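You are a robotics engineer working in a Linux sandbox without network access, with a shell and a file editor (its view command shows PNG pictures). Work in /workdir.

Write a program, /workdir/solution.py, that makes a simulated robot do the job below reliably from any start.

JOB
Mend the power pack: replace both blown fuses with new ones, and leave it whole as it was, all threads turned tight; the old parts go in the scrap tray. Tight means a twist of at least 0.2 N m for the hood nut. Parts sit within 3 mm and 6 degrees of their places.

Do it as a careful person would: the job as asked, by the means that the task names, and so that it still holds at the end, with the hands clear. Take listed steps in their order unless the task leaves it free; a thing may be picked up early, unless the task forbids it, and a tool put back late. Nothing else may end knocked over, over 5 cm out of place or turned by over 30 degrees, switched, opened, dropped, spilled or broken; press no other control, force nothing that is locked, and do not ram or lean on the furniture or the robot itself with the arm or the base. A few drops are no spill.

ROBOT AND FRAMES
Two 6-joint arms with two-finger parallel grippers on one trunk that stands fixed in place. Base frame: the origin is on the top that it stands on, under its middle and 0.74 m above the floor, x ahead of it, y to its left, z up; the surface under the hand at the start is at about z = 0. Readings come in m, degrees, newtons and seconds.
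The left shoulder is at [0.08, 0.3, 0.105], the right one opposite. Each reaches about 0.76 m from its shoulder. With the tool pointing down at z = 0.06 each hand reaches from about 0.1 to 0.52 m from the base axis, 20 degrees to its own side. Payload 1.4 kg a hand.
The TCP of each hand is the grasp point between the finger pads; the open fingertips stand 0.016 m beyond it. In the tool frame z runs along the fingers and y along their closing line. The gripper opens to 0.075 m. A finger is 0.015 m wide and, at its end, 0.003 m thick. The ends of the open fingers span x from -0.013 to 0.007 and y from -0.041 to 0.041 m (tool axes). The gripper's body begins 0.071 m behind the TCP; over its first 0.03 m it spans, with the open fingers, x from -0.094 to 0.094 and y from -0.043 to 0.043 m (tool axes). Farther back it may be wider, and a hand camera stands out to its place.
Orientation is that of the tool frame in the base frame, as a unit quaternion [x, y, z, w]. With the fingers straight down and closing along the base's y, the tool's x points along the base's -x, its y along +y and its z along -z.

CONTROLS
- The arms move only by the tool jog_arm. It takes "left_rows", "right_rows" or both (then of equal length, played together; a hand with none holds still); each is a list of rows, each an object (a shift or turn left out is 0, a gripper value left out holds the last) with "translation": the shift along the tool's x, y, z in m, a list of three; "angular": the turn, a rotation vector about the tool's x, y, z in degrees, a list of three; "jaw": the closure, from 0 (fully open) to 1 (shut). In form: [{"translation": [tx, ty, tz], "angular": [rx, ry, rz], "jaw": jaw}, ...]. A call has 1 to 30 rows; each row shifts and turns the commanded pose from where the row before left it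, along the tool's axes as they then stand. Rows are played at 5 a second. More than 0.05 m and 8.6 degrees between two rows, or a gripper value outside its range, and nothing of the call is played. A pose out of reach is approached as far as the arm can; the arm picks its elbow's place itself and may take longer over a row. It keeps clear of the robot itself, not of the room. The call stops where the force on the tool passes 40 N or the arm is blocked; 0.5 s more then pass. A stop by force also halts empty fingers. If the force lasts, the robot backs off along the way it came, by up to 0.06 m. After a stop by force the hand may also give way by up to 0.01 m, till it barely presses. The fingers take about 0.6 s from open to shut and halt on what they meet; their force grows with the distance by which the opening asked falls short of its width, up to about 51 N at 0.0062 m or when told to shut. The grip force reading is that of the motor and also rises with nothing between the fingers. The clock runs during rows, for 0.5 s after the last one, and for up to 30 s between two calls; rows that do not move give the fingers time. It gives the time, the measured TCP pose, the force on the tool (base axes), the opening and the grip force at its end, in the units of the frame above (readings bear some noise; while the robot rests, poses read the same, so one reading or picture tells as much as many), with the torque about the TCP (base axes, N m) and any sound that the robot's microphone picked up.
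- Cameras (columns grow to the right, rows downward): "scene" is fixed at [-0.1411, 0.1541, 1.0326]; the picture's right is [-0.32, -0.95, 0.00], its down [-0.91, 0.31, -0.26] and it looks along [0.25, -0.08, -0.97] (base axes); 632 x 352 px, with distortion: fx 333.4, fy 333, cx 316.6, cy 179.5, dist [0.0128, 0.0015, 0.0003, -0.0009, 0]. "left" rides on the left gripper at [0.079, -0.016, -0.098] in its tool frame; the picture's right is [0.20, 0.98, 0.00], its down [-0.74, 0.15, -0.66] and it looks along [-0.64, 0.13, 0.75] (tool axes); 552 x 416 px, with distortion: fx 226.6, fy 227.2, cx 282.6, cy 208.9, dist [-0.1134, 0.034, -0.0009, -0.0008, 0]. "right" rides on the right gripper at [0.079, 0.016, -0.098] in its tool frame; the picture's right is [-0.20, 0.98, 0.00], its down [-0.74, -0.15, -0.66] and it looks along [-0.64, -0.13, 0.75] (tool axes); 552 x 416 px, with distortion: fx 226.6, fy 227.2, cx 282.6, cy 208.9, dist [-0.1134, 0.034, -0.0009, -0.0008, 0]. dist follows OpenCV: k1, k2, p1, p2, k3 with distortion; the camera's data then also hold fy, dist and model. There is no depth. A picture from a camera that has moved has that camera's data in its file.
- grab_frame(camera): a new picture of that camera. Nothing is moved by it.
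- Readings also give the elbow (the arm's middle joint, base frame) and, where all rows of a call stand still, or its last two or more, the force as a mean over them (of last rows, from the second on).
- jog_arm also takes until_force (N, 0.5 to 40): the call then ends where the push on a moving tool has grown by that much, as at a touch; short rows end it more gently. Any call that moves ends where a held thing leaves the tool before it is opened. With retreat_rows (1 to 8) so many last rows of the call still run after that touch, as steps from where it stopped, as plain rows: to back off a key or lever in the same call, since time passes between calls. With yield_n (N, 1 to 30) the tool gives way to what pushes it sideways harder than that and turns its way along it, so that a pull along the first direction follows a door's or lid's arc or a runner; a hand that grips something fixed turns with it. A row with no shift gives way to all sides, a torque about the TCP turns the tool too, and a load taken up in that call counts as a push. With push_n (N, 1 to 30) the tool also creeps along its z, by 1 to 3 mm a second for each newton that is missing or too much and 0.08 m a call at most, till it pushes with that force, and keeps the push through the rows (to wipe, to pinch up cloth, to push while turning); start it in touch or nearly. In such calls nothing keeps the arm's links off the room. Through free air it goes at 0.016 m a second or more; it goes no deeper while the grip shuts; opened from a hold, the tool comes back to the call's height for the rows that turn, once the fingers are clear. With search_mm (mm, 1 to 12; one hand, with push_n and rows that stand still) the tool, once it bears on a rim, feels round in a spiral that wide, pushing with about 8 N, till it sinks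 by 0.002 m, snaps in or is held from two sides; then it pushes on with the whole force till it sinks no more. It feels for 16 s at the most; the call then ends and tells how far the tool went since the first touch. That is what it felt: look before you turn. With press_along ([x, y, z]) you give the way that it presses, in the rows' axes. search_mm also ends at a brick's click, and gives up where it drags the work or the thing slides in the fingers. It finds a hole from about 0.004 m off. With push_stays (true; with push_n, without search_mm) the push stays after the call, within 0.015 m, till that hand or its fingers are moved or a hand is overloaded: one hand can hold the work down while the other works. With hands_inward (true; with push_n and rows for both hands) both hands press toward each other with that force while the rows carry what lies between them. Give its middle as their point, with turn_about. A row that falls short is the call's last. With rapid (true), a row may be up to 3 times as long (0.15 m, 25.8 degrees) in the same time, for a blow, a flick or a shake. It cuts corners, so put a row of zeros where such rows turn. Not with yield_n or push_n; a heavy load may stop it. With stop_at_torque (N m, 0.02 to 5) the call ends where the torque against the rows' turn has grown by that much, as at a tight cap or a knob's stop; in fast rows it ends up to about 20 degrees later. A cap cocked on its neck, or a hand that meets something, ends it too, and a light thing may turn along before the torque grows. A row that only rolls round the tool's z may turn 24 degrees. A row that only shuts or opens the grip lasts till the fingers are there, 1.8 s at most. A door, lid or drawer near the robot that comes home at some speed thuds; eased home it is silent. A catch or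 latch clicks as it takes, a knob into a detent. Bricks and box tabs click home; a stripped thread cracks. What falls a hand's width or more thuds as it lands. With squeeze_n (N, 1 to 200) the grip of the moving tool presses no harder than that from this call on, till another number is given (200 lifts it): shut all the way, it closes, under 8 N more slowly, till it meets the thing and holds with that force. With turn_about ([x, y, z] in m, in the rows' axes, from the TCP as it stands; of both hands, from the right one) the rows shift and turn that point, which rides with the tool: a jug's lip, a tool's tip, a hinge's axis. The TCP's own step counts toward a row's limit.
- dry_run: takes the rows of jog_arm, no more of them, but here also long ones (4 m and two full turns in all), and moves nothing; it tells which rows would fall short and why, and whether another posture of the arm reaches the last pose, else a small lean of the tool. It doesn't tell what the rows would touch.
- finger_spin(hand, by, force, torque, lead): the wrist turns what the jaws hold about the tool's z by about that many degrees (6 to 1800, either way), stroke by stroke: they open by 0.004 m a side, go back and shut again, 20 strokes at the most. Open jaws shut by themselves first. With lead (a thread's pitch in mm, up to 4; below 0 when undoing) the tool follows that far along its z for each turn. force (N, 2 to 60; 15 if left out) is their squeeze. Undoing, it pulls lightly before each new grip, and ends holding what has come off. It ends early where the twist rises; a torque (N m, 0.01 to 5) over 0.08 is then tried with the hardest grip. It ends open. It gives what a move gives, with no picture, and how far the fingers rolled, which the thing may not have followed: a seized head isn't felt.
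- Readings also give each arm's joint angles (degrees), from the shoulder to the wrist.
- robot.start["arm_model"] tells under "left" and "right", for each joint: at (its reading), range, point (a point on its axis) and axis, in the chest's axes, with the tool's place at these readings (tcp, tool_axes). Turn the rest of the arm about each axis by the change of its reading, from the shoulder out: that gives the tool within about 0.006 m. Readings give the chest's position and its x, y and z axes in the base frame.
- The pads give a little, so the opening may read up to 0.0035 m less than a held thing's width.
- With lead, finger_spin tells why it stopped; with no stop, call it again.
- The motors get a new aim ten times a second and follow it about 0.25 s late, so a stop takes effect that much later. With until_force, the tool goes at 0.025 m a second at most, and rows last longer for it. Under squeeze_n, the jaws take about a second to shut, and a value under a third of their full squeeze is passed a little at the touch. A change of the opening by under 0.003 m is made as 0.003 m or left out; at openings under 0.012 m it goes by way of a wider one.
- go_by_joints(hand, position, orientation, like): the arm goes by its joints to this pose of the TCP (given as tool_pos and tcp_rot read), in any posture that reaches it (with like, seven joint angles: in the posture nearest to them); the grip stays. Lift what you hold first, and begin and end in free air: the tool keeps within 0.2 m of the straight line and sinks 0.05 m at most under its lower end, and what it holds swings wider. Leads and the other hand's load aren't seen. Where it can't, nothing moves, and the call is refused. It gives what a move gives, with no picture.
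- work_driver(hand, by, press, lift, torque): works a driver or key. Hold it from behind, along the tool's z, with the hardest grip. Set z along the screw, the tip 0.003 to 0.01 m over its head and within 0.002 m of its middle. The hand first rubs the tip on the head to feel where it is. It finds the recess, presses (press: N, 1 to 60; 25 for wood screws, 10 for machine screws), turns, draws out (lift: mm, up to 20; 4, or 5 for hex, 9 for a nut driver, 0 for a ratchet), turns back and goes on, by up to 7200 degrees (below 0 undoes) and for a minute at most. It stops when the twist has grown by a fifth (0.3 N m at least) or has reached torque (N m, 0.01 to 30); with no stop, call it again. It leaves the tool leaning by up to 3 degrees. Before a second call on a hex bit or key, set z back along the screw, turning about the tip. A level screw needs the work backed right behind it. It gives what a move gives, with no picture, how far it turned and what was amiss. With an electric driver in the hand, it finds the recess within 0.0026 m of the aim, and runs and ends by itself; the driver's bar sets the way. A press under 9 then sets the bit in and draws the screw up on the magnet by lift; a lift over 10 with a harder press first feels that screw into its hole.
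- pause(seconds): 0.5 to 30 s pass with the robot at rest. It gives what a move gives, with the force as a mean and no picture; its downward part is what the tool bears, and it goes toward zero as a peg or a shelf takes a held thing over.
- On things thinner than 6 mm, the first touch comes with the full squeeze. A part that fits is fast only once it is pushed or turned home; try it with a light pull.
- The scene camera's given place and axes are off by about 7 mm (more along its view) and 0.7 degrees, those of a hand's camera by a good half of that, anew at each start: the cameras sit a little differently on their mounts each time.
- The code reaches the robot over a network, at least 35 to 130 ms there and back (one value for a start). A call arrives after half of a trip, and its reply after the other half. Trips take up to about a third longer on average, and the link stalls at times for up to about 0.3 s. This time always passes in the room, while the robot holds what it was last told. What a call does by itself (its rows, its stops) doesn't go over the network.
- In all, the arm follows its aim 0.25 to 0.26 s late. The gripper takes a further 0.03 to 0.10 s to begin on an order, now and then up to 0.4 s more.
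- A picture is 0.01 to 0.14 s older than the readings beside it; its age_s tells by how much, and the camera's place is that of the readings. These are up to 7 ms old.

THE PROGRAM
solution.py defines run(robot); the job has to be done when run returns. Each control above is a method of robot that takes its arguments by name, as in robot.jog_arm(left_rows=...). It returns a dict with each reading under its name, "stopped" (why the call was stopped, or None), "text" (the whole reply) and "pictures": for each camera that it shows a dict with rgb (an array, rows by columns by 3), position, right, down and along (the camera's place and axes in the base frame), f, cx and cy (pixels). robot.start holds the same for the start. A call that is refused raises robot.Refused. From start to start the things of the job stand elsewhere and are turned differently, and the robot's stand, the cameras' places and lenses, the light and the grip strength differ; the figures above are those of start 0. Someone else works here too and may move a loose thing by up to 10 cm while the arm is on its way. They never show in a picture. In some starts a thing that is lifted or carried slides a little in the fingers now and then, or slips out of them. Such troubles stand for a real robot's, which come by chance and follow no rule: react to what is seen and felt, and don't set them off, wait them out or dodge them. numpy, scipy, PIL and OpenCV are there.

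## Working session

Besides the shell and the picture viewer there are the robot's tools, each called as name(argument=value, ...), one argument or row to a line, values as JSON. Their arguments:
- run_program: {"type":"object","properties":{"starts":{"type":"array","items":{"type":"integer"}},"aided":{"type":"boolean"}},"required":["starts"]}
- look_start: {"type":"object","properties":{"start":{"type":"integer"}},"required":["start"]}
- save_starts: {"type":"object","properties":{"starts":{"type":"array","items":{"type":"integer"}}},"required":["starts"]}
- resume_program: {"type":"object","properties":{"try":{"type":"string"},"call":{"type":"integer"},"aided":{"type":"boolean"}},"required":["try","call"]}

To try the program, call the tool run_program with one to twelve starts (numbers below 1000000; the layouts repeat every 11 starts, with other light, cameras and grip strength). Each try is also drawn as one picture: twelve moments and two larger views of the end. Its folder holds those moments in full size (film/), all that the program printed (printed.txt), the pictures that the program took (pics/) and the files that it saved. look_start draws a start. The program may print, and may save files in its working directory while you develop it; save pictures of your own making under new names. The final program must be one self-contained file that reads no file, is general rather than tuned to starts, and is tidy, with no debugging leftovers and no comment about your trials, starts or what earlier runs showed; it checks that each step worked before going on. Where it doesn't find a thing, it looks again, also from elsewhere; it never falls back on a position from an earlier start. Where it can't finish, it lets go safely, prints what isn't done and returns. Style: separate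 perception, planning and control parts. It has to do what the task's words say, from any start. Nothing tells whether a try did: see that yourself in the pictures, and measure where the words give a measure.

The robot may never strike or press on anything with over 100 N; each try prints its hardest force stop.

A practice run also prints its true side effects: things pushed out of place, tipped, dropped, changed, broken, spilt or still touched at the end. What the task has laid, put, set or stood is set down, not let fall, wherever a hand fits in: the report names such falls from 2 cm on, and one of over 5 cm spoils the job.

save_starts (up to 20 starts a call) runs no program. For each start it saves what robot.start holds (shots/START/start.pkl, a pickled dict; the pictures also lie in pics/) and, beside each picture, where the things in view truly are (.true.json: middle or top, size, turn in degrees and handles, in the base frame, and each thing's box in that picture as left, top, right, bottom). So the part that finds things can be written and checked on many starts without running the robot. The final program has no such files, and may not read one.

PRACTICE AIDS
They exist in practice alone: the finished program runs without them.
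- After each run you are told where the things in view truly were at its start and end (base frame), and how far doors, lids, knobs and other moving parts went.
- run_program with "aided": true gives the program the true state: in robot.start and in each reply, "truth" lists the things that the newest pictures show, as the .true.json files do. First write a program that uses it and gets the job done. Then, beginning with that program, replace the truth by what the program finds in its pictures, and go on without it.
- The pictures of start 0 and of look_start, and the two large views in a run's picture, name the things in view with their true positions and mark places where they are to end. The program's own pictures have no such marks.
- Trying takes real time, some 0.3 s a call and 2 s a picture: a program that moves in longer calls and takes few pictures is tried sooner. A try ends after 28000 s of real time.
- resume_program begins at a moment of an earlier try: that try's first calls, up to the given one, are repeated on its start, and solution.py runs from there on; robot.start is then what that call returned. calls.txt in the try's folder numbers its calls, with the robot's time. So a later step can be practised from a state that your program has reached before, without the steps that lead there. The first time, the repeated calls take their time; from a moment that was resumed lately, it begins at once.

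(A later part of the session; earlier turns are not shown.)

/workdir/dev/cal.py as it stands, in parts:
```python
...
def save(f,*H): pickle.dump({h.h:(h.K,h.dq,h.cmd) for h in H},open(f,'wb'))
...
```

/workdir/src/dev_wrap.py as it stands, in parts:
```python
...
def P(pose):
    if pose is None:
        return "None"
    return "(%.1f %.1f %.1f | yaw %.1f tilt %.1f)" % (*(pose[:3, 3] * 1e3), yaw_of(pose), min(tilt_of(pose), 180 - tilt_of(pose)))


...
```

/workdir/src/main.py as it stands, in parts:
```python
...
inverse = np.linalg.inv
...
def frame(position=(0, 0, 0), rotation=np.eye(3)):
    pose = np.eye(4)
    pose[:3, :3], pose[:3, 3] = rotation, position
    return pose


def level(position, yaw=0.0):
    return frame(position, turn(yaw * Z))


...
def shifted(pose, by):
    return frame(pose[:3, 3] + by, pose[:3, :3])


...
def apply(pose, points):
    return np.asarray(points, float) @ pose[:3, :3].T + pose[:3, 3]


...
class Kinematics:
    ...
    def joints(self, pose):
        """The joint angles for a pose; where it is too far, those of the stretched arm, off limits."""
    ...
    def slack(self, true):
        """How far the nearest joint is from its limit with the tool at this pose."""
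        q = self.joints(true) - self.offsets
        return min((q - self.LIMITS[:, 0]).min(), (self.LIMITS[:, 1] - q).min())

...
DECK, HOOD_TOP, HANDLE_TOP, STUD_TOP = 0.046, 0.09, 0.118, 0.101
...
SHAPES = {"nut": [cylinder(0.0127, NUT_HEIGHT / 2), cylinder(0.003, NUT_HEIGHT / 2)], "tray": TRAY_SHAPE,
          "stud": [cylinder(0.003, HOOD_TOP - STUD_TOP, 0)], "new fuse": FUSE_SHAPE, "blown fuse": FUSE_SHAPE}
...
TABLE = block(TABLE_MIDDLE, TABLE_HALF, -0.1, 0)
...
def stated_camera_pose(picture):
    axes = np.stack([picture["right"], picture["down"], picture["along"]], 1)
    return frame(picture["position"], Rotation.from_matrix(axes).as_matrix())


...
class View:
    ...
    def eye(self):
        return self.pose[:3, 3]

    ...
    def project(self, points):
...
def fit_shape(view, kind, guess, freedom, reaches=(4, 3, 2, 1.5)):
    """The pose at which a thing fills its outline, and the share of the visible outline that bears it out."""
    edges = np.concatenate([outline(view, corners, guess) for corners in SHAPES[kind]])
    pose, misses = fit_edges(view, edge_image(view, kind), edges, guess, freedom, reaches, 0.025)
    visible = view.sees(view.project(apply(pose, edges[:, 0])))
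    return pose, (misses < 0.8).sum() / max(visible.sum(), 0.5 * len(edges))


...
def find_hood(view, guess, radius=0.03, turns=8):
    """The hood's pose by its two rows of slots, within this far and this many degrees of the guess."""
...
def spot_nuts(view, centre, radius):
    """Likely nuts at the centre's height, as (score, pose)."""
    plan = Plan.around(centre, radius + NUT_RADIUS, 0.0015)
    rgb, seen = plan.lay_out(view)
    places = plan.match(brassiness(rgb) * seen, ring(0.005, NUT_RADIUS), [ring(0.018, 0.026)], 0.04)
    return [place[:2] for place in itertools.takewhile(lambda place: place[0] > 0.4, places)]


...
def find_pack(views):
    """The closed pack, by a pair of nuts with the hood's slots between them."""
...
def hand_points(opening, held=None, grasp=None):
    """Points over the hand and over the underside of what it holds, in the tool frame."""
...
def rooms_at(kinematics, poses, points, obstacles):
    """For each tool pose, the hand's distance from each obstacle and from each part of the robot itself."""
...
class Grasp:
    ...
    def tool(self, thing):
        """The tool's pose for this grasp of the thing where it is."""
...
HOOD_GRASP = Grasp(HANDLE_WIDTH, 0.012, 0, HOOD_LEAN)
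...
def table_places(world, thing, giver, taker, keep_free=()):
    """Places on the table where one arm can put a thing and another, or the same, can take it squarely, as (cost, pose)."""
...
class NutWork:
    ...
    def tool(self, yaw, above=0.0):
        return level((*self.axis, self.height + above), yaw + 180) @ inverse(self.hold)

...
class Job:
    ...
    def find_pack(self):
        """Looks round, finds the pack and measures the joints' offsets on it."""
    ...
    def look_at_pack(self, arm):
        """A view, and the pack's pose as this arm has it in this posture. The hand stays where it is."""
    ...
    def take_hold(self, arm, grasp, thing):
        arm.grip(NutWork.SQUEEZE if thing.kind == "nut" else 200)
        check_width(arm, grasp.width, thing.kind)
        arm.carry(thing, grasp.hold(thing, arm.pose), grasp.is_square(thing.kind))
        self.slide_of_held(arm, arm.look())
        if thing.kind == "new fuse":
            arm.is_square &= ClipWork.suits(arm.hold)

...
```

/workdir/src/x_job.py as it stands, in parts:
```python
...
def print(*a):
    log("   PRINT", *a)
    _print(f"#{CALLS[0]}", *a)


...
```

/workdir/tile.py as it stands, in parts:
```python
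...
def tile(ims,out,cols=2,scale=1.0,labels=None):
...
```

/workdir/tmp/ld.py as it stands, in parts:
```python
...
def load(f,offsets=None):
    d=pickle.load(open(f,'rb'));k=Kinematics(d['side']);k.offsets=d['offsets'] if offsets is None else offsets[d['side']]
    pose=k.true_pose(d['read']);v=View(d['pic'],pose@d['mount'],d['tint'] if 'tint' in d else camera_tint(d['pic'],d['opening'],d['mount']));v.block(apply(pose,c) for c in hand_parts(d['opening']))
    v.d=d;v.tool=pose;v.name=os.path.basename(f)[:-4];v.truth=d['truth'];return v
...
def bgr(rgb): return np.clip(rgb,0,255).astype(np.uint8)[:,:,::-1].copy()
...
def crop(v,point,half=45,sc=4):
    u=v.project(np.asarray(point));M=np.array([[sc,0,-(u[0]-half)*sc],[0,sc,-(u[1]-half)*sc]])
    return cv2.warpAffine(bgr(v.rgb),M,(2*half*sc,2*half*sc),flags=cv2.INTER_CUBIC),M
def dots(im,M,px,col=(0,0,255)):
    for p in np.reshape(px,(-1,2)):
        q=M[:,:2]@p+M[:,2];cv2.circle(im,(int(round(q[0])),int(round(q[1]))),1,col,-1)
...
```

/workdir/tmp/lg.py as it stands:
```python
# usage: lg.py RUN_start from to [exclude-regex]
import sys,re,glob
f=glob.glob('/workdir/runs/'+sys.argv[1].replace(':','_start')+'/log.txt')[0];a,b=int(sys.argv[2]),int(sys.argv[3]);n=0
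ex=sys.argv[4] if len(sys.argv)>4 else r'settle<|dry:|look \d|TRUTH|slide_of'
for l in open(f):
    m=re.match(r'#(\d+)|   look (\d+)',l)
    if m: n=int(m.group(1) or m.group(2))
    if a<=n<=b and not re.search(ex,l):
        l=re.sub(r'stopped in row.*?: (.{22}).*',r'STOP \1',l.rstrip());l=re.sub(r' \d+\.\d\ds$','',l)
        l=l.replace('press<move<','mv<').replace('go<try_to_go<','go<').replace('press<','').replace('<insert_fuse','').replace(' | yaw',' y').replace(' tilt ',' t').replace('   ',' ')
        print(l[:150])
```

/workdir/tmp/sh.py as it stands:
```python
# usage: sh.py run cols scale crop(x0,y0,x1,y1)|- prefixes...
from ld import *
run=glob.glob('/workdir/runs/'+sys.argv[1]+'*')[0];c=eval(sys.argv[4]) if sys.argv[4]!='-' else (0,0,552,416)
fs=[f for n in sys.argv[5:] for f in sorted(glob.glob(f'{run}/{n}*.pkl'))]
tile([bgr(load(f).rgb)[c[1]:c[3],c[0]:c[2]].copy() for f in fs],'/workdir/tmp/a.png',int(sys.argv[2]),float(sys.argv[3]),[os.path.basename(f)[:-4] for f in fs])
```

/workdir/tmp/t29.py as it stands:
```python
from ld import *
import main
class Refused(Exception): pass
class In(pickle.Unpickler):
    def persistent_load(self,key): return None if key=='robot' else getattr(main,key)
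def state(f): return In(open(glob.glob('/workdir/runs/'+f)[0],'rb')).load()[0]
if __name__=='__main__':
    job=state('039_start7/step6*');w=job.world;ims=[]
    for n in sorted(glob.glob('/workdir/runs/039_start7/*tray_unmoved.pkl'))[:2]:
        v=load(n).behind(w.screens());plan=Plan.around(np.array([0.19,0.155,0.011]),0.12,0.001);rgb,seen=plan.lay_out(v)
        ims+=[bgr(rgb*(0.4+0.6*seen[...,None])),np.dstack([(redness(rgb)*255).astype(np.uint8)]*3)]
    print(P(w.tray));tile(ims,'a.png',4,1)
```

```bash
cd /workdir/tmp; python3 lg.py 046:35 372 380 'xxx' | cut -c1-200; grep -a "^37[2-9]\|^380" ../runs/046_start35/calls.txt | cut -c1-200;  python3 sh.py 046_start35 2 1.0 - 371 375 387 407 && echo ok
```

```text
#372 r move 4 (263.4 -441.8 100.6 y-91 t11.5) lag 1.1 -2.7 3.9 / -0.0 Fz -2.9 Tz 0.05 w13.7 g57
 detour room 20 28 0.1s
#374 r go<hover 28 (169.9 -75.0 180.2 y87 t13.4) lag -36.8 15.1 -5.0 / 5.2 Fz -0.2 Tz -0.62 w13.4 g57
 look 375_r_fit_hood
 find_hood -> None
 slide_of_held -> inf
 PRINT Trying to put the hood back: the hood can't be made out in the fingers.
#376 l stop_pressing<get_clear<attempt 1 (256.2 353.9 160.8 y15 t0.5) lag -0.4 -0.3 -0.4 / -0.0 Fz 0.0 Tz 0.04 w19.5 g0
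#377 r stop_pressing<get_clear<attempt 1 (170.2 -73.8 180.5 y87 t13.6) lag -0.3 -1.2 -0.3 / -0.4 Fz -0.5 Tz -0.55 w13.4 g57
 detour room 20 26 0.1s
#379 r go<set_down 26 (220.3 -329.3 98.4 y-83 t12.1) lag 18.5 -18.1 17.0 / -5.3 Fz 1.3 Tz 0.03 w13.4 g57
#380 r move 3 (233.5 -357.4 78.6 y-90 t11.6) lag 6.2 -0.1 -0.1 / -0.2 Fz 5.1 Tz -0.04 w13.4 g57
372 552.7 s jog_arm
373 552.9 s dry_run
374 559.1 s jog_arm
375 559.1 s grab_frame
376 560.5 s jog_arm
377 561.2 s jog_arm
378 563.5 s dry_run
379 569.3 s jog_arm
380 570.4 s jog_arm
ok
```

View /workdir/tmp/a.png

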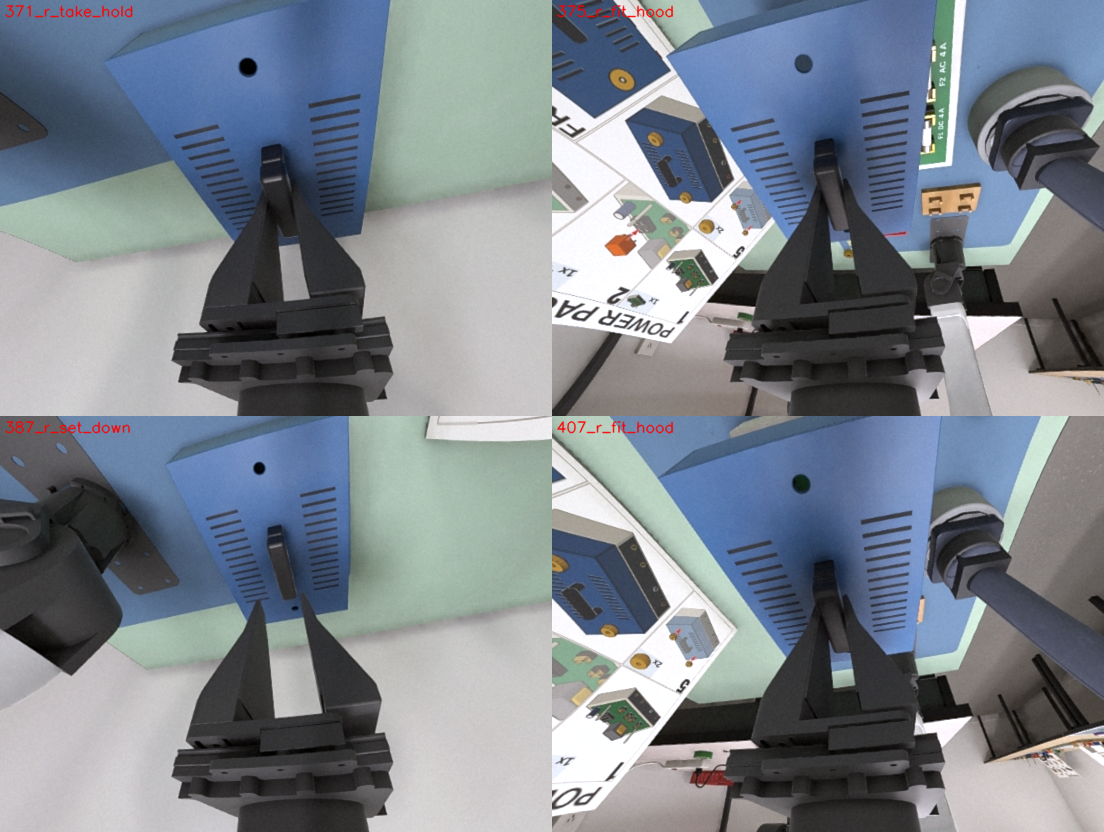

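```bash
cd /workdir/tmp; cat > t79.py <<'E'
from t29 import *
for n in ('371','375','407'):
    v=load(glob.glob('/workdir/runs/046_start35/%s*.pkl'%n)[0]);pic=v.d['pic']
    c=stated_camera_pose(pic);print(n,P(inverse(v.d['read'])@c),pic.get('age_s'),[ (t['name'],t['centre'],t['yaw'],t['tilt']) for t in v.truth if 'hood' in t['name'] and 'nut' not in t['name'] and 'centre' in t])
    g=v.tool@v.d['hold'];print(P(g),P(find_hood(v,g,0.015,4)),P(find_hood(v,g,0.03,8)))
E
python3 t79.py; grep -a -h "lag" ../runs/046*/log.txt | grep -a " go<" | awk '{for(i=1;i<=NF;i++) if($i=="lag"){d=sqrt($(i+1)^2+$(i+2)^2+$(i+3)^2); if(d>9) print}}' | cut -c1-150
```

```text
371 (79.0 15.7 -97.2 | yaw 101.7 tilt 41.0) 0.021 [('power pack hood', [0.258, -0.457, 0.036], 88.0, 0)]
(264.4 -456.6 -46.0 | yaw -90.9 tilt 0.0) (263.6 -456.5 -47.1 | yaw -90.9 tilt 0.8) (263.6 -456.5 -47.1 | yaw -90.9 tilt 0.8)
375 (78.4 16.4 -97.5 | yaw 101.8 tilt 41.0) 0.032 [('power pack hood', [0.18, -0.077, 0.144], -98.0, 10)]
(188.1 -77.4 69.1 | yaw 84.8 tilt 9.7) None None
407 (78.1 16.2 -97.1 | yaw 101.7 tilt 41.0) 0.042 [('power pack hood', [0.136, -0.062, 0.142], -92.0, 1)]
(135.1 -60.2 59.9 | yaw 89.6 tilt 0.7) (135.0 -60.2 59.8 | yaw 89.5 tilt 0.7) (135.0 -60.2 59.8 | yaw 89.5 tilt 0.7)
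#320 l go<withdraw<try_to_go 31 (106.7 -155.1 138.1 y-53 t16.7) lag 148.4 504.3 18.9 / 68.6 Fz 2.3 Tz -0.03 w23.9 g0  
#374 r go<try_to_go<hover 28 (169.9 -75.0 180.2 y87 t13.4) lag -36.8 15.1 -5.0 / 5.2 Fz -0.2 Tz -0.62 w13.4 g57  
#379 r go<try_to_go<set_down 26 (220.3 -329.3 98.4 y-83 t12.1) lag 18.5 -18.1 17.0 / -5.3 Fz 1.3 Tz 0.03 w13.4 g57  
```

```bash
cd /workdir/runs/046_start35; ls film; ls | grep -av pkl; ls pics | sed -n '1,3p'; ls pics | wc -l; head -c 600 calls.txt
```

```text
00_0s.png
01_36s.png
02_59s.png
03_123s.png
04_177s.png
05_247s.png
06_308s.png
07_426s.png
08_589s.png
09_768s.png
10_853s.png
11_952s.png
calls.txt
film
film.png
log.txt
pics
printed.txt
solution.py
step0_0.p
step10_347.p
step11_416.p
step12_557.p
step1_6.p
step2_58.p
step3_58.p
step4_122.p
step5_187.p
step6_208.p
step7_233.p
step8_255.p
step9_296.p
000_left.json
000_left.png
000_right.json
182
1 1.2 s jog_arm
2 2.5 s jog_arm
3 4.6 s jog_arm
4 5.8 s jog_arm
5 6.9 s jog_arm
6 8.1 s jog_arm
7 8.1 s dry_run
8 9.4 s jog_arm
9 9.4 s grab_frame
10 9.5 s dry_run
11 11.2 s jog_arm
12 11.3 s grab_frame
13 11.3 s dry_run
14 13.9 s jog_arm
15 13.9 s grab_frame
16 14.0 s dry_run
17 15.8 s jog_arm
18 15.9 s grab_frame
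19 15.9 s dry_run
20 18.9 s jog_arm
21 18.9 s grab_frame
22 19.0 s dry_run
23 24.1 s jog_arm
24 24.2 s dry_run
25 25.3 s jog_arm
26 25.4 s grab_frame
27 25.4 s dry_run
28 27.2 s jog_arm
29 27.2 s grab_frame
30 27.3 s dry_run
31 29.9 s jog_arm
32 29.9 s grab_frame
33 30.0 s dry_run
3
```

```bash
cd /workdir; cat > solution.py <<'E'
import numpy as np
from PIL import Image
def run(robot):
    print(robot.start["text"][:1500])
    for c in ("scene","left"):
        Image.fromarray(np.asarray(robot.grab_frame(camera=c)["pictures"][c]["rgb"],np.uint8)).save(f"my_{c}.png")
    r=robot.pause(seconds=2);print({k:v for k,v in r.items() if k.startswith("right")})
E
```

```text
(no output)
```

resume_program(
  try="046_start35",
  call=374,
  aided=true,
)

```text
start 35: the program ran to its end; ended at 562 s after 3 calls; force stops 0; side effects: pp hood is still touched; picture: runs/047_start35/film.png
truly, at the start (base frame, m): power pack hood middle [0.135, -0.06, 0.082], turned -90.0 degrees; new fuse middle [0.126, 0.053, 0.005], turned 0.0 degrees; new fuse middle [0.265, -0.063, 0.005], turned -125.0 degrees; hood nut middle [0.135, 0.012, 0.097], turned -90.0 degrees; hood nut middle [0.135, -0.132, 0.097], turned -90.0 degrees; scrap tray top [0.19, 0.155, 0.004], turned -90.0 degrees; power pack leaflet middle [0.451, -0.097, 0.133], turned -89.0 degrees; scrap tray middle [0.19, 0.155, 0.011], turned -90.0 degrees; power pack chassis middle [0.135, -0.06, 0.051], turned -90.0 degrees; nail brush middle [0.46, 0.62, 0.137], turned -10.0 degrees; fuse rest middle [0.065, 0.145, 0.011], turned -90.0 degrees; cross screwdriver middle [0.62, 0.64, 0.135], turned -70.0 degrees
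truly, at the end (base frame, m): power pack hood middle [0.18, -0.077, 0.144], turned -98.0 degrees; new fuse middle [0.106, -0.031, 0.061], turned -91.0 degrees; new fuse middle [0.105, -0.09, 0.061], turned -91.0 degrees; hood nut middle [0.287, 0.312, 0.007], turned 12.0 degrees; hood nut middle [-0.015, -0.124, 0.007], turned 93.0 degrees; blown fuse middle [0.195, 0.136, 0.009], turned 0.0 degrees; power pack chassis middle [0.134, -0.061, 0.051], turned -91.0 degrees; scrap tray middle [0.19, 0.155, 0.011], turned -90.0 degrees; power pack leaflet middle [0.451, -0.097, 0.133], turned -89.0 degrees; fuse rest middle [0.065, 0.145, 0.011], turned -90.0 degrees; safety goggles middle [0.3, 0.66, 0.157], turned -75.0 degrees; nail brush middle [0.46, 0.62, 0.137], turned -10.0 degrees
t: 559.1
left_tool_pos: [0.2655, 0.3473, 0.1627]
left_tcp_rot: [-0.134, 0.99, -0.013, 0.031]
left_force: [0.4, 0.0, 0.4]
left_ft_torque: [-0.03, 0.0, -0.05]
left_grip_width: 0.0195
left_grasp_force: 0.0
left_joint angles: [-14.6, -6.2, 0.0, 101.4, 81.5, 88.1, 0.9]
left_elbow: [0.052, 0.2979, 0.3671]
right_tool_pos: [0.1707, -0.0811, 0.1815]
right_tcp_rot: [-0.656, 0.746, 0.002, 0.113]
right_force: [7.7, -4.9, 0.8]
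right_ft_torque: [0.03, -0.36, -0.6]
right_grip_width: 0.0134
right_grasp_force: 56.6
right_joint angles: [69.6, -6.1, 0.0, 97.0, 77.6, 95.9, -13.6]
right_elbow: [0.057, -0.3069, 0.3679]
right joints allow a turn about the tool's z of: [140.0, -110.0]
chest position: [-0.0, -0.0001, 0.105]
chest axes: [[1.0, 0.0, 0.0], [0.0, 1.0, 0.0], [0.0, 0.0, 1.0]]
{'right_tool_pos': [0.1708, -0.0808, 0.1815], 'right_tcp_rot': [-0.656, 0.746, 0.002, 0.113], 'right_force': [7.5, -4.6, -0.2], 'right_mean force': [7.95, -4.22, -0.07], 'right_ft_torque': [-0.07, -0.47, -0.59], 'right_grip_width': 0.0134, 'right_grasp_force': 57.0, 'right_joint angles': [69.7, -6.1, 0.0, 97.0, 77.5, 96.0, -13.6], 'right_elbow': [0.057, -0.3069, 0.3679]}
```

```bash
cd /workdir/tmp; cat > t80.py <<'E'
from t29 import *
for run in ('046_start35','046_start38','046_start40','046_start43'):
    job=state(run+'/step5*');w=job.world;k=job.arms[1].kinematics
    print(run,k.offsets.round(1))
    for lean in (12,16,20,24,28):
        g=replace(HOOD_GRASP,lean=lean);t=g.tool(job.hood)
        ups=[u for u in np.arange(0,0.13,0.002) if k.slack(shifted(t,u*Z))>2]
        r=[rooms_at(k,[shifted(t,u*Z)],hand_points(0.039),[TABLE])[0,1:].min() for u in (0,0.063,ups[-1])]
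        print(lean,'max lift %.0f'%(ups[-1]*1e3),k.joints(t).round(0),k.joints(shifted(t,ups[-1]*Z)).round(0),np.round(r,3))
E
python3 t80.py; grep -a -h -A3 "grip<take_hold<remove_hood" ../runs/046*/log.txt | grep -a "find_hood" | head -3; grep -a -h  "move<remove_hood" -A2 ../runs/046*/log.txt | grep -a "move<remove_hood\|find_hood" | cut -c1-120
```

```text
046_start35 [ 1.1  0.6 -0.2 -0.8  0.2 -2.1]
12 max lift 100 [ 74.  -6. 113.  62.  86. -17.] [ 74.  -3.  86.  85.  86. -17.] [0.083 0.109 0.124]
16 max lift 116 [ 73. -10. 116.  59.  85. -18.] [ 73.  -5.  85.  85.  85. -18.] [0.083 0.108 0.13 ]
20 max lift 128 [ 72. -13. 119.  55.  84. -18.] [ 72.  -7.  84.  84.  84. -18.] [0.083 0.108 0.133]
24 max lift 128 [ 71. -17. 123.  52.  82. -19.] [ 71. -11.  88.  80.  82. -19.] [0.082 0.108 0.133]
28 max lift 128 [ 70. -20. 126.  48.  80. -19.] [ 70. -14.  92.  76.  80. -19.] [0.081 0.108 0.133]
046_start38 [ 2.7  0.4 -0.6 -4.6  1.5  0.3]
12 max lift 82 [ 71.  -5. 112.  63.  86. -22.] [ 71.  -3.  91.  81.  86. -22.] [0.095 0.119 0.13 ]
16 max lift 98 [ 70.  -9. 115.  59.  84. -22.] [ 70.  -6.  90.  81.  84. -22.] [0.095 0.119 0.136]
20 max lift 114 [ 69. -12. 118.  56.  82. -23.] [ 69.  -8.  88.  81.  82. -23.] [0.095 0.119 0.141]
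24 max lift 128 [ 68. -16. 122.  52.  80. -23.] [ 68. -10.  87.  81.  80. -23.] [0.094 0.119 0.145]
28 max lift 128 [ 66. -19. 125.  49.  78. -24.] [ 66. -13.  91.  77.  78. -24.] [0.088 0.119 0.145]
046_start40 [ 0.1  1.2  0.1  1.5  0.2 -2. ]
12 max lift 110 [ 75.  -7. 113.  62.  87. -15.] [ 75.  -3.  84.  87.  87. -15.] [0.079 0.105 0.124]
16 max lift 126 [ 74. -10. 116.  59.  86. -15.] [ 74.  -5.  82.  87.  86. -15.] [0.079 0.105 0.129]
20 max lift 128 [ 73. -14. 120.  55.  84. -16.] [ 73.  -8.  85.  84.  84. -16.] [0.079 0.105 0.129]
24 max lift 128 [ 72. -18. 123.  52.  83. -16.] [ 72. -12.  89.  80.  83. -16.] [0.078 0.105 0.129]
28 max lift 128 [ 71. -21. 126.  48.  81. -17.] [ 71. -15.  92.  76.  81. -17.] [0.078 0.105 0.129]
046_start43 [ 0.8  0.7  0.1 -1.7  0.8  0.1]
12 max lift 94 [ 72.  -6. 112.  62.  86. -18.] [ 72.  -3.  88.  84.  86. -18.] [0.09  0.114 0.129]
16 max lift 110 [ 71. -10. 116.  59.  85. -19.] [ 71.  -5.  86.  84.  85. -19.] [0.089 0.114 0.134]
20 max lift 126 [ 70. -13. 119.  55.  83. -19.] [ 70.  -7.  85.  84.  83. -19.] [0.089 0.114 0.139]
24 max lift 128 [ 69. -17. 122.  52.  81. -20.] [ 69. -11.  88.  80.  81. -20.] [0.089 0.114 0.139]
28 max lift 128 [ 68. -20. 126.  48.  80. -20.] [ 68. -14.  92.  76.  80. -20.] [0.083 0.114 0.139]
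   find_hood -> (134.8 -57.3 0.8 | yaw 89.1 tilt 0.2) 0.60s
   find_hood -> (142.6 -58.9 0.2 | yaw 90.8 tilt 0.2) 0.55s
   find_hood -> (134.0 -58.8 -0.3 | yaw 89.9 tilt 0.0) 0.49s
```

```bash
cd /workdir/tmp; cat > t81.py <<'E'
from t29 import *
fs=[]
for f in sorted(glob.glob('/workdir/runs/04[356]*/*take_hold.pkl')+glob.glob('/workdir/runs/04[356]*/*look_at_pack.pkl')):
    d=pickle.load(open(f,'rb'))
    if d['held']=='nut': fs.append(f)
pickle.dump(fs,open('heldnuts.p','wb'));ims=[];names=[]
for f in fs:
    v=load(f);h=v.d['hold'];p=v.tool@h
    out=[fit_shape(v,'nut',p@frame(by*X),(0.003,0,0,0,0,0)) for by in (0,0.003,-0.003,0.006,-0.006)]
    print(f[14:25],v.name[:12],'x %.1f'%(h[0,3]*1e3),' '.join('%5.1f/%.2f'%((inverse(p)@q)[0,3]*1e3,s) for q,s in out))
    if '046' in f and len(ims)<24:
        im,M=crop(v,p[:3,3],40,2);dots(im,M,v.project(apply(p,SHAPES['nut'][0])));ims.append(im);names.append(f[23:25]+v.name[:5])
tile(ims,'a.png',6,1,names)
E
python3 t81.py
```

```text
045_start27 139_l_take_h x -2.2  -1.8/0.30   0.1/0.31  -1.8/0.31   8.7/0.17  -7.4/0.22
046_start35 433_l_take_h x -3.1  -0.7/0.55   5.5/0.21  -0.7/0.55   5.5/0.20  -6.4/0.05
046_start35 437_l_look_a x -3.8   2.9/0.38   2.8/0.35  -3.5/0.07   7.7/0.15  -7.0/0.16
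046_start35 462_l_take_h x -3.3  -0.1/0.43  -0.1/0.43  -0.2/0.37   4.9/0.13  -5.8/0.07
046_start35 466_l_look_a x -3.4   2.3/0.39   2.4/0.44  -3.7/0.09   7.1/0.14  -8.3/0.11
046_start35 494_l_take_h x -1.9  -0.2/0.46   1.0/0.44  -0.2/0.46   5.4/0.16 -10.2/0.13
046_start35 498_l_look_a x -2.1   0.4/0.45   0.4/0.44   0.4/0.46   5.7/0.21  -5.6/0.13
046_start35 500_l_look_a x -1.7   0.6/0.48   5.2/0.16   0.6/0.48   5.2/0.18  -5.8/0.11
046_start35 573_r_take_h x -0.2  -1.1/0.71   4.7/0.25  -1.1/0.71   4.7/0.24  -7.1/0.07
046_start35 577_r_look_a x -1.3   1.0/0.60   1.1/0.57   1.0/0.60   6.8/0.27  -5.4/0.11
046_start35 579_r_look_a x -0.3   0.2/0.60   0.2/0.61   0.2/0.60   4.8/0.10  -6.2/0.10
046_start36 477_l_take_h x -4.2   1.2/0.39   1.1/0.41   1.1/0.38   5.7/0.15  -5.0/0.05
046_start36 481_l_look_a x -3.1   0.1/0.49   0.1/0.49   0.1/0.49   5.3/0.23  -6.0/0.09
046_start36 483_l_look_a x -3.0   0.0/0.46  -0.0/0.51  -0.1/0.47   4.8/0.15  -6.3/0.15
046_start36 560_r_take_h x -2.2  -0.2/0.58   5.7/0.16  -0.2/0.56   5.7/0.16  -6.3/0.05
046_start36 564_r_look_a x -2.3   0.2/0.51   0.3/0.51   0.3/0.51   6.0/0.17  -6.1/0.08
046_start36 566_r_look_a x -2.1   0.1/0.51   0.1/0.51   0.1/0.50   4.0/0.11  -6.4/0.14
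046_start38 504_l_take_h x -1.4  -0.4/0.44  -0.4/0.44  -0.4/0.47   5.5/0.16  -6.2/0.06
046_start38 508_l_look_a x -1.8   0.2/0.62   0.7/0.61   0.1/0.53   5.9/0.21  -5.5/0.08
046_start38 510_l_look_a x -1.7  -0.0/0.60  -0.0/0.60  -0.1/0.62   5.5/0.17  -5.8/0.16
046_start38 587_r_take_h x -0.8  -0.0/0.71  -0.0/0.71  -0.0/0.68   5.7/0.25  -6.4/0.11
046_start38 591_r_look_a x -0.9  -0.0/0.73  -0.0/0.73  -0.0/0.73   5.8/0.20  -4.5/0.10
046_start38 593_r_look_a x -0.9  -0.0/0.65  -0.0/0.65  -0.0/0.67   5.6/0.17  -6.4/0.11
046_start40 614_l_take_h x -0.7   1.1/0.45   1.0/0.46  -0.4/0.41   5.1/0.17  -5.8/0.04
046_start40 618_l_look_a x 0.4  -0.1/0.49   4.8/0.23  -0.1/0.48   4.9/0.22  -1.5/0.30
046_start40 620_l_look_a x 0.2  -0.0/0.53  -0.0/0.49  -0.1/0.48   3.9/0.11  -6.2/0.19
046_start40 694_r_take_h x -0.7   0.1/0.66   0.1/0.65   0.1/0.66   5.8/0.17  -5.9/0.05
046_start40 699_r_look_a x -0.5   0.2/0.58   0.2/0.58   0.2/0.58   5.9/0.20  -6.3/0.10
046_start40 701_r_look_a x -0.3  -0.1/0.60  -0.1/0.60  -0.2/0.61   5.6/0.14  -6.4/0.12
046_start42 515_l_take_h x -2.7  -0.4/0.49  -0.3/0.46  -0.4/0.49   5.6/0.21  -5.7/0.05
046_start42 519_l_look_a x -3.0   0.7/0.50   0.7/0.52   0.6/0.51   6.0/0.24  -5.4/0.17
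046_start42 521_l_look_a x -2.4   0.1/0.60   5.0/0.16   0.1/0.59   5.0/0.16  -6.0/0.09
046_start42 598_r_take_h x -4.6   0.9/0.76   1.0/0.75   0.9/0.78   6.4/0.14  -5.1/0.08
046_start42 602_r_look_a x -3.7  -0.4/0.40   0.1/0.49  -0.5/0.39   6.2/0.12  -6.2/0.11
046_start42 604_r_look_a x -3.6  -0.2/0.52  -0.2/0.52  -0.2/0.50   5.1/0.13  -6.1/0.12
046_start43 453_l_take_h x -3.7   0.5/0.40   1.2/0.41  -0.1/0.45   5.8/0.27  -9.8/0.14
046_start43 457_l_look_a x -3.8   0.6/0.55   0.6/0.55   0.6/0.53   6.0/0.27  -9.6/0.22
046_start43 459_l_look_a x -3.3   0.1/0.54   5.0/0.25   0.1/0.53   5.0/0.24  -5.7/0.13
046_start43 532_r_take_h x -1.5   0.2/0.68   0.2/0.68   0.2/0.69   6.0/0.19  -6.1/0.07
046_start43 536_r_look_a x -1.4  -0.2/0.58  -0.4/0.63  -0.4/0.61   5.0/0.15  -5.6/0.09
046_start43 538_r_look_a x -1.7   0.3/0.69   0.4/0.67   0.3/0.71   4.7/0.14  -5.5/0.17
```

```bash
cd /workdir/tmp; cat > t82.py <<'E'
from t29 import *
fs=pickle.load(open('heldnuts.p','rb'));ims=[];names=[]
for f in fs[:12]:
    v=load(f);p=v.tool@v.d['hold']
    im,M=crop(v,p[:3,3],36,4);dots(im,M,v.project(apply(p,SHAPES['nut'][0])));ims.append(im);names.append(f[23:25]+v.name[:5])
tile(ims,'a.png',4,1,names)
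E
python3 t82.py
```

```text
(no output)
```

View /workdir/tmp/a.png

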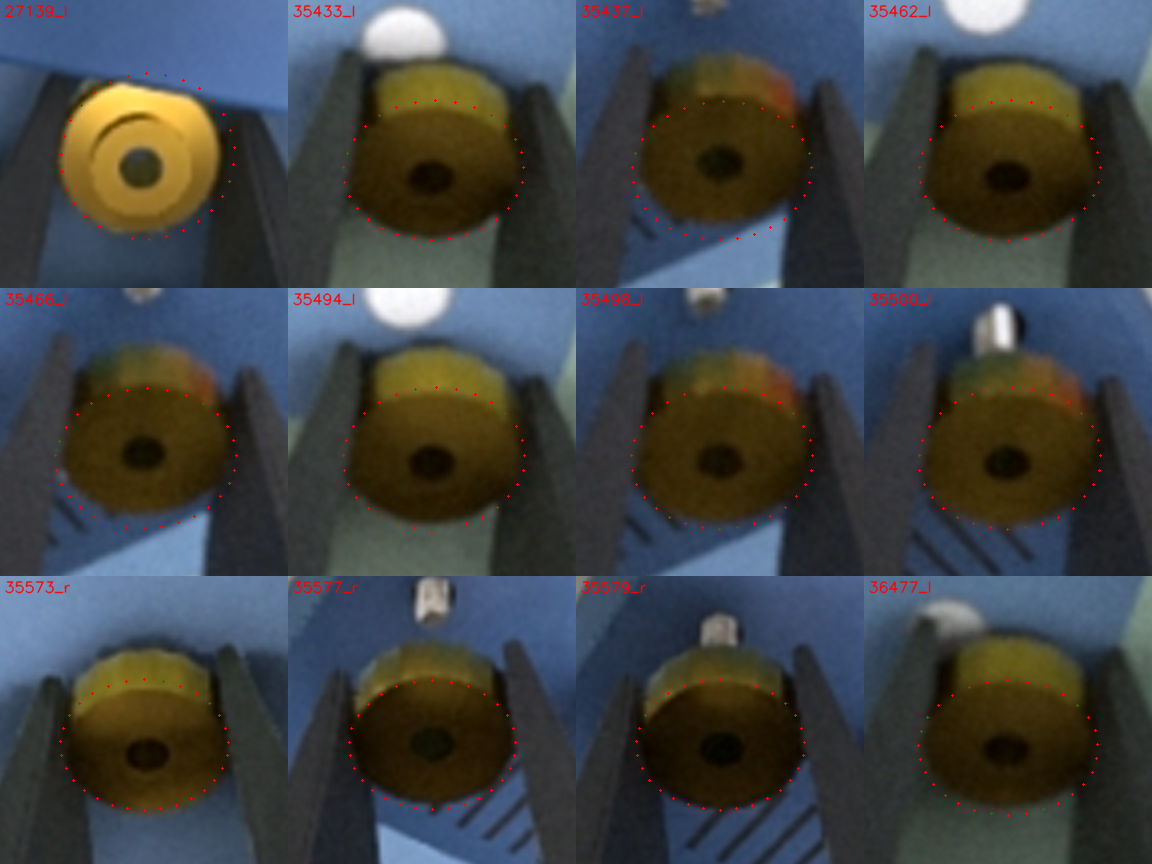

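```bash
cd /workdir/tmp; python3 lg.py 046:41 0 75 'dry:|settle<|withdraw|stop_pressing|look \d' | cut -c1-130 | head -60; grep -a "hood.*table\|release<set_down" ../runs/046_start34/log.txt | head -12 | cut -c1-120; ls ../runs/046_start41/*find_pack.pkl | head -10 | xargs -n1 basename | tr '\n' ' '
```

```text
===== 0 draw the hands back call 0
#1 l release<leave_start<draw_back 1 (397.6 296.7 118.0 y-0 t1.3) lag 0.0 0.3 0.0 / 0.1 Fz 0.5 Tz -0.01 w20.4 g0
#2 l leave_start<draw_back<attempt 4 (387.3 384.6 119.8 y15 t1.0) lag -0.9 1.7 -1.8 / -0.1 Fz -0.3 Tz -0.03 w20.4 g0
#3 l move 8 (255.2 351.8 160.1 y16 t0.3) lag -2.0 -0.0 -0.1 / -0.5 Fz 1.5 Tz 0.04 w20.4 g0
#4 r release<leave_start<draw_back 1 (307.3 -297.0 124.8 y1 t1.2) lag -0.1 -0.4 0.1 / -0.1 Fz 0.0 Tz 0.0 w20.0 g0
#5 r leave_start<draw_back<attempt 3 (297.5 -362.3 123.2 y-15 t1.2) lag 1.5 -0.9 1.7 / -0.1 Fz -1.3 Tz -0.01 w20.0 g0
#6 r move 3 (255.1 -351.0 158.9 y-15 t0.4) lag -1.9 -0.8 1.1 / -0.1 Fz 1.4 Tz 0.0 w20.0 g0
 time 8.7
 TRUTH hood[135, -60, 82]-90.0/0 newfuse[249, -67, 5]140.0/0 newfuse[-37, 131, 5]-71.0/0 hoodnut[135, 12, 97]-90.0/0 hoodnut[135, 
===== 1 find the pack call 6
#8 l go<find_pack 1 (252.2 351.9 160.4 y15 t0.2) lag 1.0 -0.1 -0.4 / 0.1 Fz -0.1 Tz 0.01 w74.4 g0
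#11 l go<find_pack 6 (238.8 196.6 160.4 y-30 t0.2) lag 3.1 -1.6 -0.4 / 0.0 Fz -1.8 Tz -0.01 w74.4 g0
#14 l go<find_pack 10 (17.2 123.9 160.0 y-40 t3.9) lag -3.8 2.2 -0.0 / 0.0 Fz 0.6 Tz -0.04 w74.4 g0
#17 l go<find_pack 6 (127.8 103.8 158.4 y-70 t0.1) lag 4.0 -1.1 1.6 / 0.0 Fz 0.6 Tz 0.0 w74.4 g0
#20 l go<find_pack 12 (134.5 102.3 160.3 y-160 t3.9) lag -2.7 0.4 -0.3 / 0.1 Fz 0.7 Tz 0.08 w74.4 g0
#25 r go<find_pack 1 (253.4 -351.8 160.0 y-15 t0.2) lag -0.2 0.0 0.0 / -0.3 Fz 0.6 Tz 0.02 w75.1 g0
#28 r go<find_pack 6 (240.9 -195.9 159.4 y30 t0.1) lag 1.0 0.9 0.6 / 0.2 Fz 0.9 Tz -0.03 w75.1 g0
#31 r go<find_pack 10 (14.4 -124.0 160.7 y40 t4.3) lag -1.0 -2.1 -0.7 / -0.0 Fz 1.7 Tz -0.02 w75.1 g0
#34 r go<find_pack 6 (131.5 -100.6 159.7 y70 t0.1) lag 0.3 -2.1 0.3 / -0.0 Fz -2.1 Tz -0.02 w75.1 g0
#37 r go<find_pack 12 (132.2 -102.5 159.9 y159 t4.1) lag -0.4 -0.2 0.1 / 0.5 Fz -0.8 Tz -0.02 w75.1 g0
 find_hood -> None
 find_hood -> None
 find_hood -> None
 PRINT Trying to find the pack: the pack is not in sight.
#44 l go<find_pack 1 (257.9 331.4 159.0 y21 t0.0) lag -0.4 -0.1 1.0 / 0.1 Fz -0.3 Tz -0.05 w74.4 g0
#47 l go<find_pack 6 (228.7 177.6 160.1 y-24 t0.2) lag 1.2 -1.0 -0.1 / 0.2 Fz 1.6 Tz 0.04 w74.4 g0
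#50 l go<find_pack 10 (-7.4 131.8 160.9 y-34 t3.9) lag 2.9 0.2 -0.9 / 0.1 Fz 0.6 Tz -0.05 w74.4 g0
#53 l go<find_pack 6 (108.1 98.4 161.2 y-64 t0.1) lag 2.7 -2.2 -1.2 / -0.1 Fz -2.2 Tz 0.04 w74.4 g0
#56 l go<find_pack 12 (112.6 95.3 159.7 y-154 t3.8) lag -1.8 0.9 0.3 / -0.1 Fz 1.4 Tz 0.0 w74.4 g0
#61 r go<find_pack 2 (257.8 -330.8 160.0 y-21 t0.3) lag -0.3 -0.5 0.0 / -0.3 Fz -0.1 Tz 0.03 w75.1 g0
#64 r go<find_pack 6 (230.5 -179.5 158.6 y24 t0.4) lag -0.6 2.9 1.4 / -0.0 Fz -0.9 Tz -0.02 w75.1 g0
#67 r go<find_pack 10 (-2.5 -130.9 159.9 y34 t4.2) lag -2.0 -1.1 0.1 / -0.1 Fz 0.1 Tz 0.03 w75.1 g0
#70 r go<find_pack 6 (111.5 -98.0 160.0 y64 t0.2) lag -0.7 1.8 0.0 / -0.3 Fz -0.2 Tz -0.05 w75.1 g0
#73 r go<find_pack 12 (108.8 -94.7 160.3 y154 t4.1) lag 2.0 -1.5 -0.3 / 0.0 Fz 1.2 Tz -0.01 w75.1 g0
 find_hood -> None
 find_hood -> (120.2 -37.5 4.0 y 94.5 t3.7)
#123 l release<set_down<park 1 (278.0 320.3 18.8 y-0 t0.4) lag 0.2 0.7 1.7 / 0.1 Fz -1.2 Tz -0.03 w36.9 g0  
#185 r release<set_down<park 1 (219.6 -219.9 20.8 y30 t0.2) lag 0.2 -0.3 1.5 / -0.1 Fz 0.9 Tz 0.01 w36.4 g0  
#204 r release<set_down<park 1 (-62.5 -143.1 70.9 y60 t11.6) lag 0.2 1.3 1.5 / 0.1 Fz -0.3 Tz 0.0 w25.6 g0  
   sees hood True table (-61.3 -136.1 -46.0 | yaw 60.3 tilt 0.0)
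#226 l release<set_down<scrap_fuse 1 (189.1 185.5 19.4 y0 t0.2) lag -0.3 -0.2 1.5 / 0.0 Fz 0.6 Tz 0.02 w20.7 g0  
#261 l release<set_down<scrap_fuse 1 (193.1 138.2 20.4 y0 t0.4) lag 0.4 -1.0 0.8 / -0.1 Fz 0.2 Tz 0.02 w20.7 g0  
#342 r release<set_down<park 1 (220.3 -438.1 17.0 y-60 t0.2) lag -0.1 -0.1 1.2 / -0.1 Fz -0.5 Tz -0.04 w48.7 g0  
#391 r release<set_down<park 1 (216.0 -437.9 14.9 y-30 t0.1) lag 0.6 -0.6 1.2 / -0.0 Fz -0.2 Tz -0.02 w20.7 g0  
#443 r release<set_down<park 1 (217.3 -439.7 14.9 y-30 t0.2) lag 0.4 -0.8 1.2 / 0.1 Fz -1.2 Tz 0.0 w20.7 g0  
#472 r release<set_down<park 1 (224.8 -442.6 15.6 y-30 t0.4) lag -0.1 -0.1 1.2 / -0.0 Fz -0.7 Tz -0.04 w20.7 g0  
#525 r release<set_down<park 1 (216.0 -439.1 14.8 y-30 t0.6) lag 1.2 -0.5 1.6 / -0.0 Fz 0.5 Tz 0.02 w20.7 g0  
009_l_find_pack.pkl 012_l_find_pack.pkl 015_l_find_pack.pkl 018_l_find_pack.pkl 021_l_find_pack.pkl 026_r_find_pack.pkl 029_r_find_pack.pkl 032_r_find_pack.pkl 035_r_find_pack.pkl 038_r_find_pack.pkl 
```

```bash
cd /workdir/tmp; cat > t83.py <<'E'
from t29 import *
import main
vs=[load(f) for f in sorted(glob.glob('/workdir/runs/046_start41/*find_pack.pkl'))[:10]]
for v in vs:
    print(v.name,[(round(s,2),P(p)) for s,p in spot_nuts(v,np.append(v.eye[:2],STUD_TOP),0.3)])
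    for r in (0.03,0.06): print('    ',P(find_hood(v,level((0.13,-0.05,0),90),r)))
tile([bgr(v.rgb) for v in vs],'a.png',4,0.6,[v.name for v in vs])
E
python3 t83.py
```

```text
009_l_find_pack []
     None
     None
012_l_find_pack []
     None
     None
015_l_find_pack [(np.float32(0.88), '(128.7 -2.0 101.0 | yaw 0.0 tilt 0.0)')]
     None
     None
018_l_find_pack [(np.float32(0.94), '(130.2 2.1 101.0 | yaw 0.0 tilt 0.0)')]
     None
     None
021_l_find_pack [(np.float32(0.79), '(117.6 -152.2 101.0 | yaw 0.0 tilt 0.0)'), (np.float32(0.65), '(128.1 -2.2 101.0 | yaw 0.0 tilt 0.0)')]
     None
     None
026_r_find_pack []
     None
     None
029_r_find_pack []
     (124.8 -54.8 3.5 | yaw 94.8 tilt 3.1)
     None
032_r_find_pack [(np.float32(0.88), '(119.1 -107.0 101.0 | yaw 0.0 tilt 0.0)')]
     None
     None
035_r_find_pack [(np.float32(0.89), '(129.8 -116.5 101.0 | yaw 0.0 tilt 0.0)')]
     (122.5 -38.6 3.5 | yaw 94.6 tilt 3.7)
     (122.5 -38.6 3.5 | yaw 94.6 tilt 3.7)
038_r_find_pack [(np.float32(0.89), '(125.2 -109.8 101.0 | yaw 0.0 tilt 0.0)')]
     (118.9 -33.3 5.6 | yaw 94.8 tilt 3.1)
     (118.9 -33.3 5.6 | yaw 94.8 tilt 3.1)
```

View /workdir/tmp/a.png

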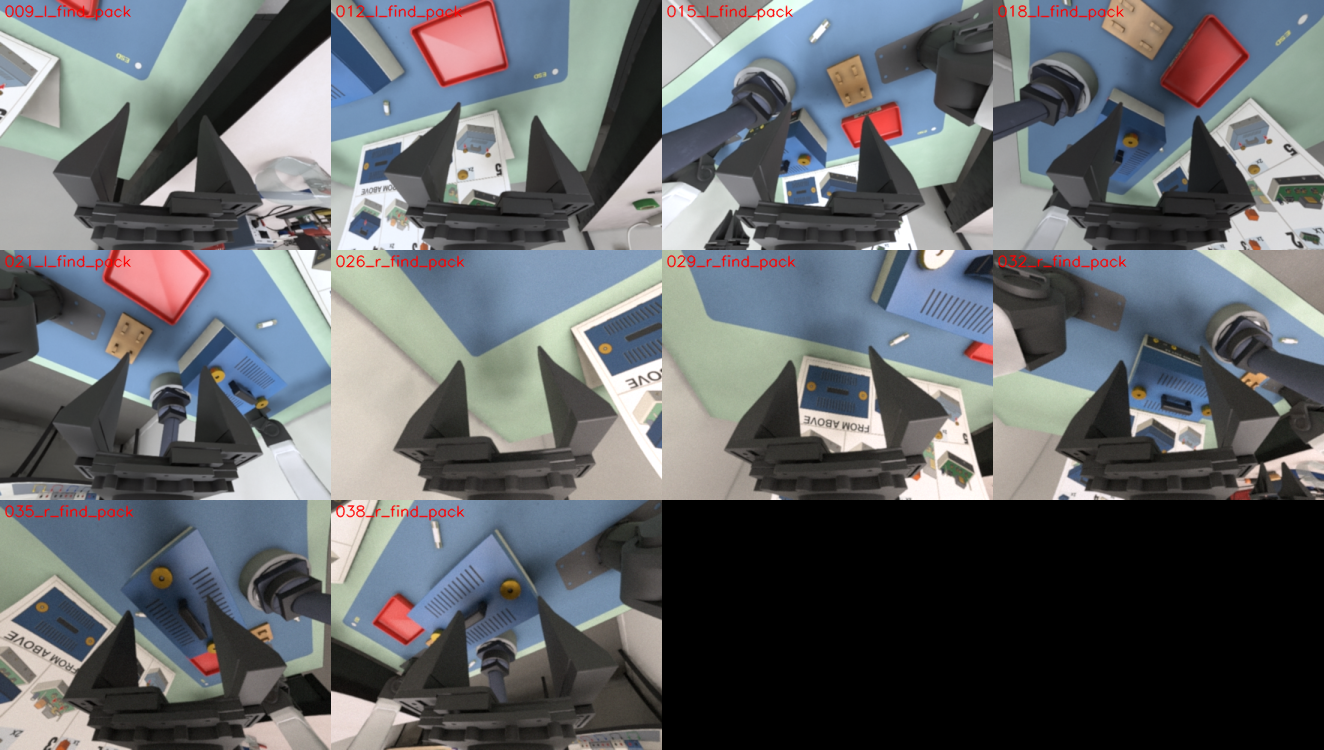

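```bash
cd /workdir/tmp; cat t69.py; for s in 33 34 35 36 37 38 39 40 41 42 43; do grep -a "sees nut True table\|sees hood True table" ../runs/046_start$s/log.txt | head -3 | sed 's/.*table//; s/ tilt 0.0//' | tr '\n' ' '; echo; done; python3 - <<'E'
from t29 import *
job=state('046_start34/step3*');w=job.world;print(P(w.leaflet));k=job.arms[1].kinematics
for c,p in table_places(w,job.hood,k,k)[:3]: print(round(c),P(p))
job=state('046_start34/step5*');w=job.world
for c,p in table_places(w,job.hood,k,k)[:8]: print(round(c),P(p))
im=np.hstack([bgr(w.table.rgb),np.dstack([np.clip(w.table.bare_within*3000,0,255).astype(np.uint8)]*3)]);cv2.imwrite('a.png',cv2.resize(im[::-1],None,fx=2,fy=2))
E
```

```text
from t29 import *
ims=[]
for s in range(22,33):
    job=state('045_start%d/step3_*'%s);w=job.world;k=job.arms[1].kinematics
    t=time.process_time();pl=table_places(w,w.hood,k,k);t=time.process_time()-t
    hold=HOOD_GRASP.hold(w.hood,HOOD_GRASP.tool(w.hood));sd=plan_set_downs(w,k,w.hood,hold,0.027,pl)
    print(s,s%11,len(pl),len(sd),'%.1fs'%t,P(pl[0][1]) if pl else None,'%.0f'%pl[0][0] if pl else None,P(sd[0]@hold) if sd else None,P(w.leaflet))
    im=bgr(w.table.rgb*(0.6+0.4*(w.table.bare_within>0.012)[...,None]))
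    for tool in sd[:1]:
        c=apply(tool@hold,[[x*0.09,y*0.06,0] for x,y in ((1,1),(1,-1),(-1,-1),(-1,1))]);cv2.polylines(im,[((c[:,:2]-(-0.2,-0.6))/0.003).astype(np.int32)],True,(0,255,255))
    ims.append(np.ascontiguousarray(im.transpose(1,0,2)[::-1,::-1]))
tile(ims,'a.png',4,1)
 (253.1 320.1 7.0 | yaw -179.8)  (-19.0 -120.5 7.0 | yaw 0.2)  (275.8 -343.5 -46.0 | yaw -30.3) 
 (273.2 319.9 7.0 | yaw -180.0)  (217.8 -221.2 7.0 | yaw -149.8)  (-61.3 -136.1 -46.0 | yaw 60.3) 
 (273.5 320.1 7.0 | yaw 179.7)  (-15.7 -123.2 7.0 | yaw 0.1)  (238.5 -361.6 -46.0 | yaw -89.9) 
 (274.3 319.6 7.0 | yaw -179.9)  (258.1 -179.3 7.0 | yaw -179.7)  (236.5 -339.1 -46.0 | yaw -90.2) 
 (254.5 321.4 7.0 | yaw 179.7)  (196.8 -221.0 7.0 | yaw -179.8)  (255.3 -381.6 -46.0 | yaw -0.1) 
 (294.5 318.7 7.0 | yaw 179.7)  (-15.6 -120.5 7.0 | yaw -0.2)  (276.7 -299.7 -46.0 | yaw -59.6) 
 (254.0 319.5 7.0 | yaw -180.0)  (278.5 -142.2 7.0 | yaw -149.8)  (257.2 -360.7 -46.0 | yaw -0.2) 
 (291.8 300.2 7.0 | yaw 179.9)  (-40.7 -121.0 7.0 | yaw -0.1)  (216.4 -342.0 -46.0 | yaw -90.0) 
 (315.3 300.1 7.0 | yaw -179.9)  (-15.2 -121.1 7.0 | yaw -0.2)  (279.3 -364.7 -46.0 | yaw -29.9) 
 (277.9 319.9 7.0 | yaw -179.8)  (218.4 -440.0 7.0 | yaw -180.0)  (217.0 -284.1 -46.0 | yaw 89.8) 
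 (273.9 320.3 7.0 | yaw 179.9)  (-20.1 -121.0 7.0 | yaw -0.0)  (275.9 -383.5 -46.0 | yaw -1.2) 
(319.0 -156.0 0.0 | yaw -104.0 tilt 0.0)
259 (-20.0 -120.0 -46.0 | yaw 180.0 tilt 0.0)
260 (-40.0 -120.0 -46.0 | yaw 180.0 tilt 0.0)
261 (-60.0 -120.0 -46.0 | yaw 150.0 tilt 0.0)
259 (-20.0 -120.0 -46.0 | yaw 180.0 tilt 0.0)
260 (-40.0 -120.0 -46.0 | yaw 180.0 tilt 0.0)
261 (-60.0 -120.0 -46.0 | yaw 150.0 tilt 0.0)
261 (-60.0 -120.0 -46.0 | yaw 180.0 tilt 0.0)
261 (-60.0 -140.0 -46.0 | yaw 60.0 tilt 0.0)
261 (-60.0 -140.0 -46.0 | yaw 150.0 tilt 0.0)
263 (-60.0 -160.0 -46.0 | yaw 30.0 tilt 0.0)
263 (-60.0 -160.0 -46.0 | yaw 60.0 tilt 0.0)
```

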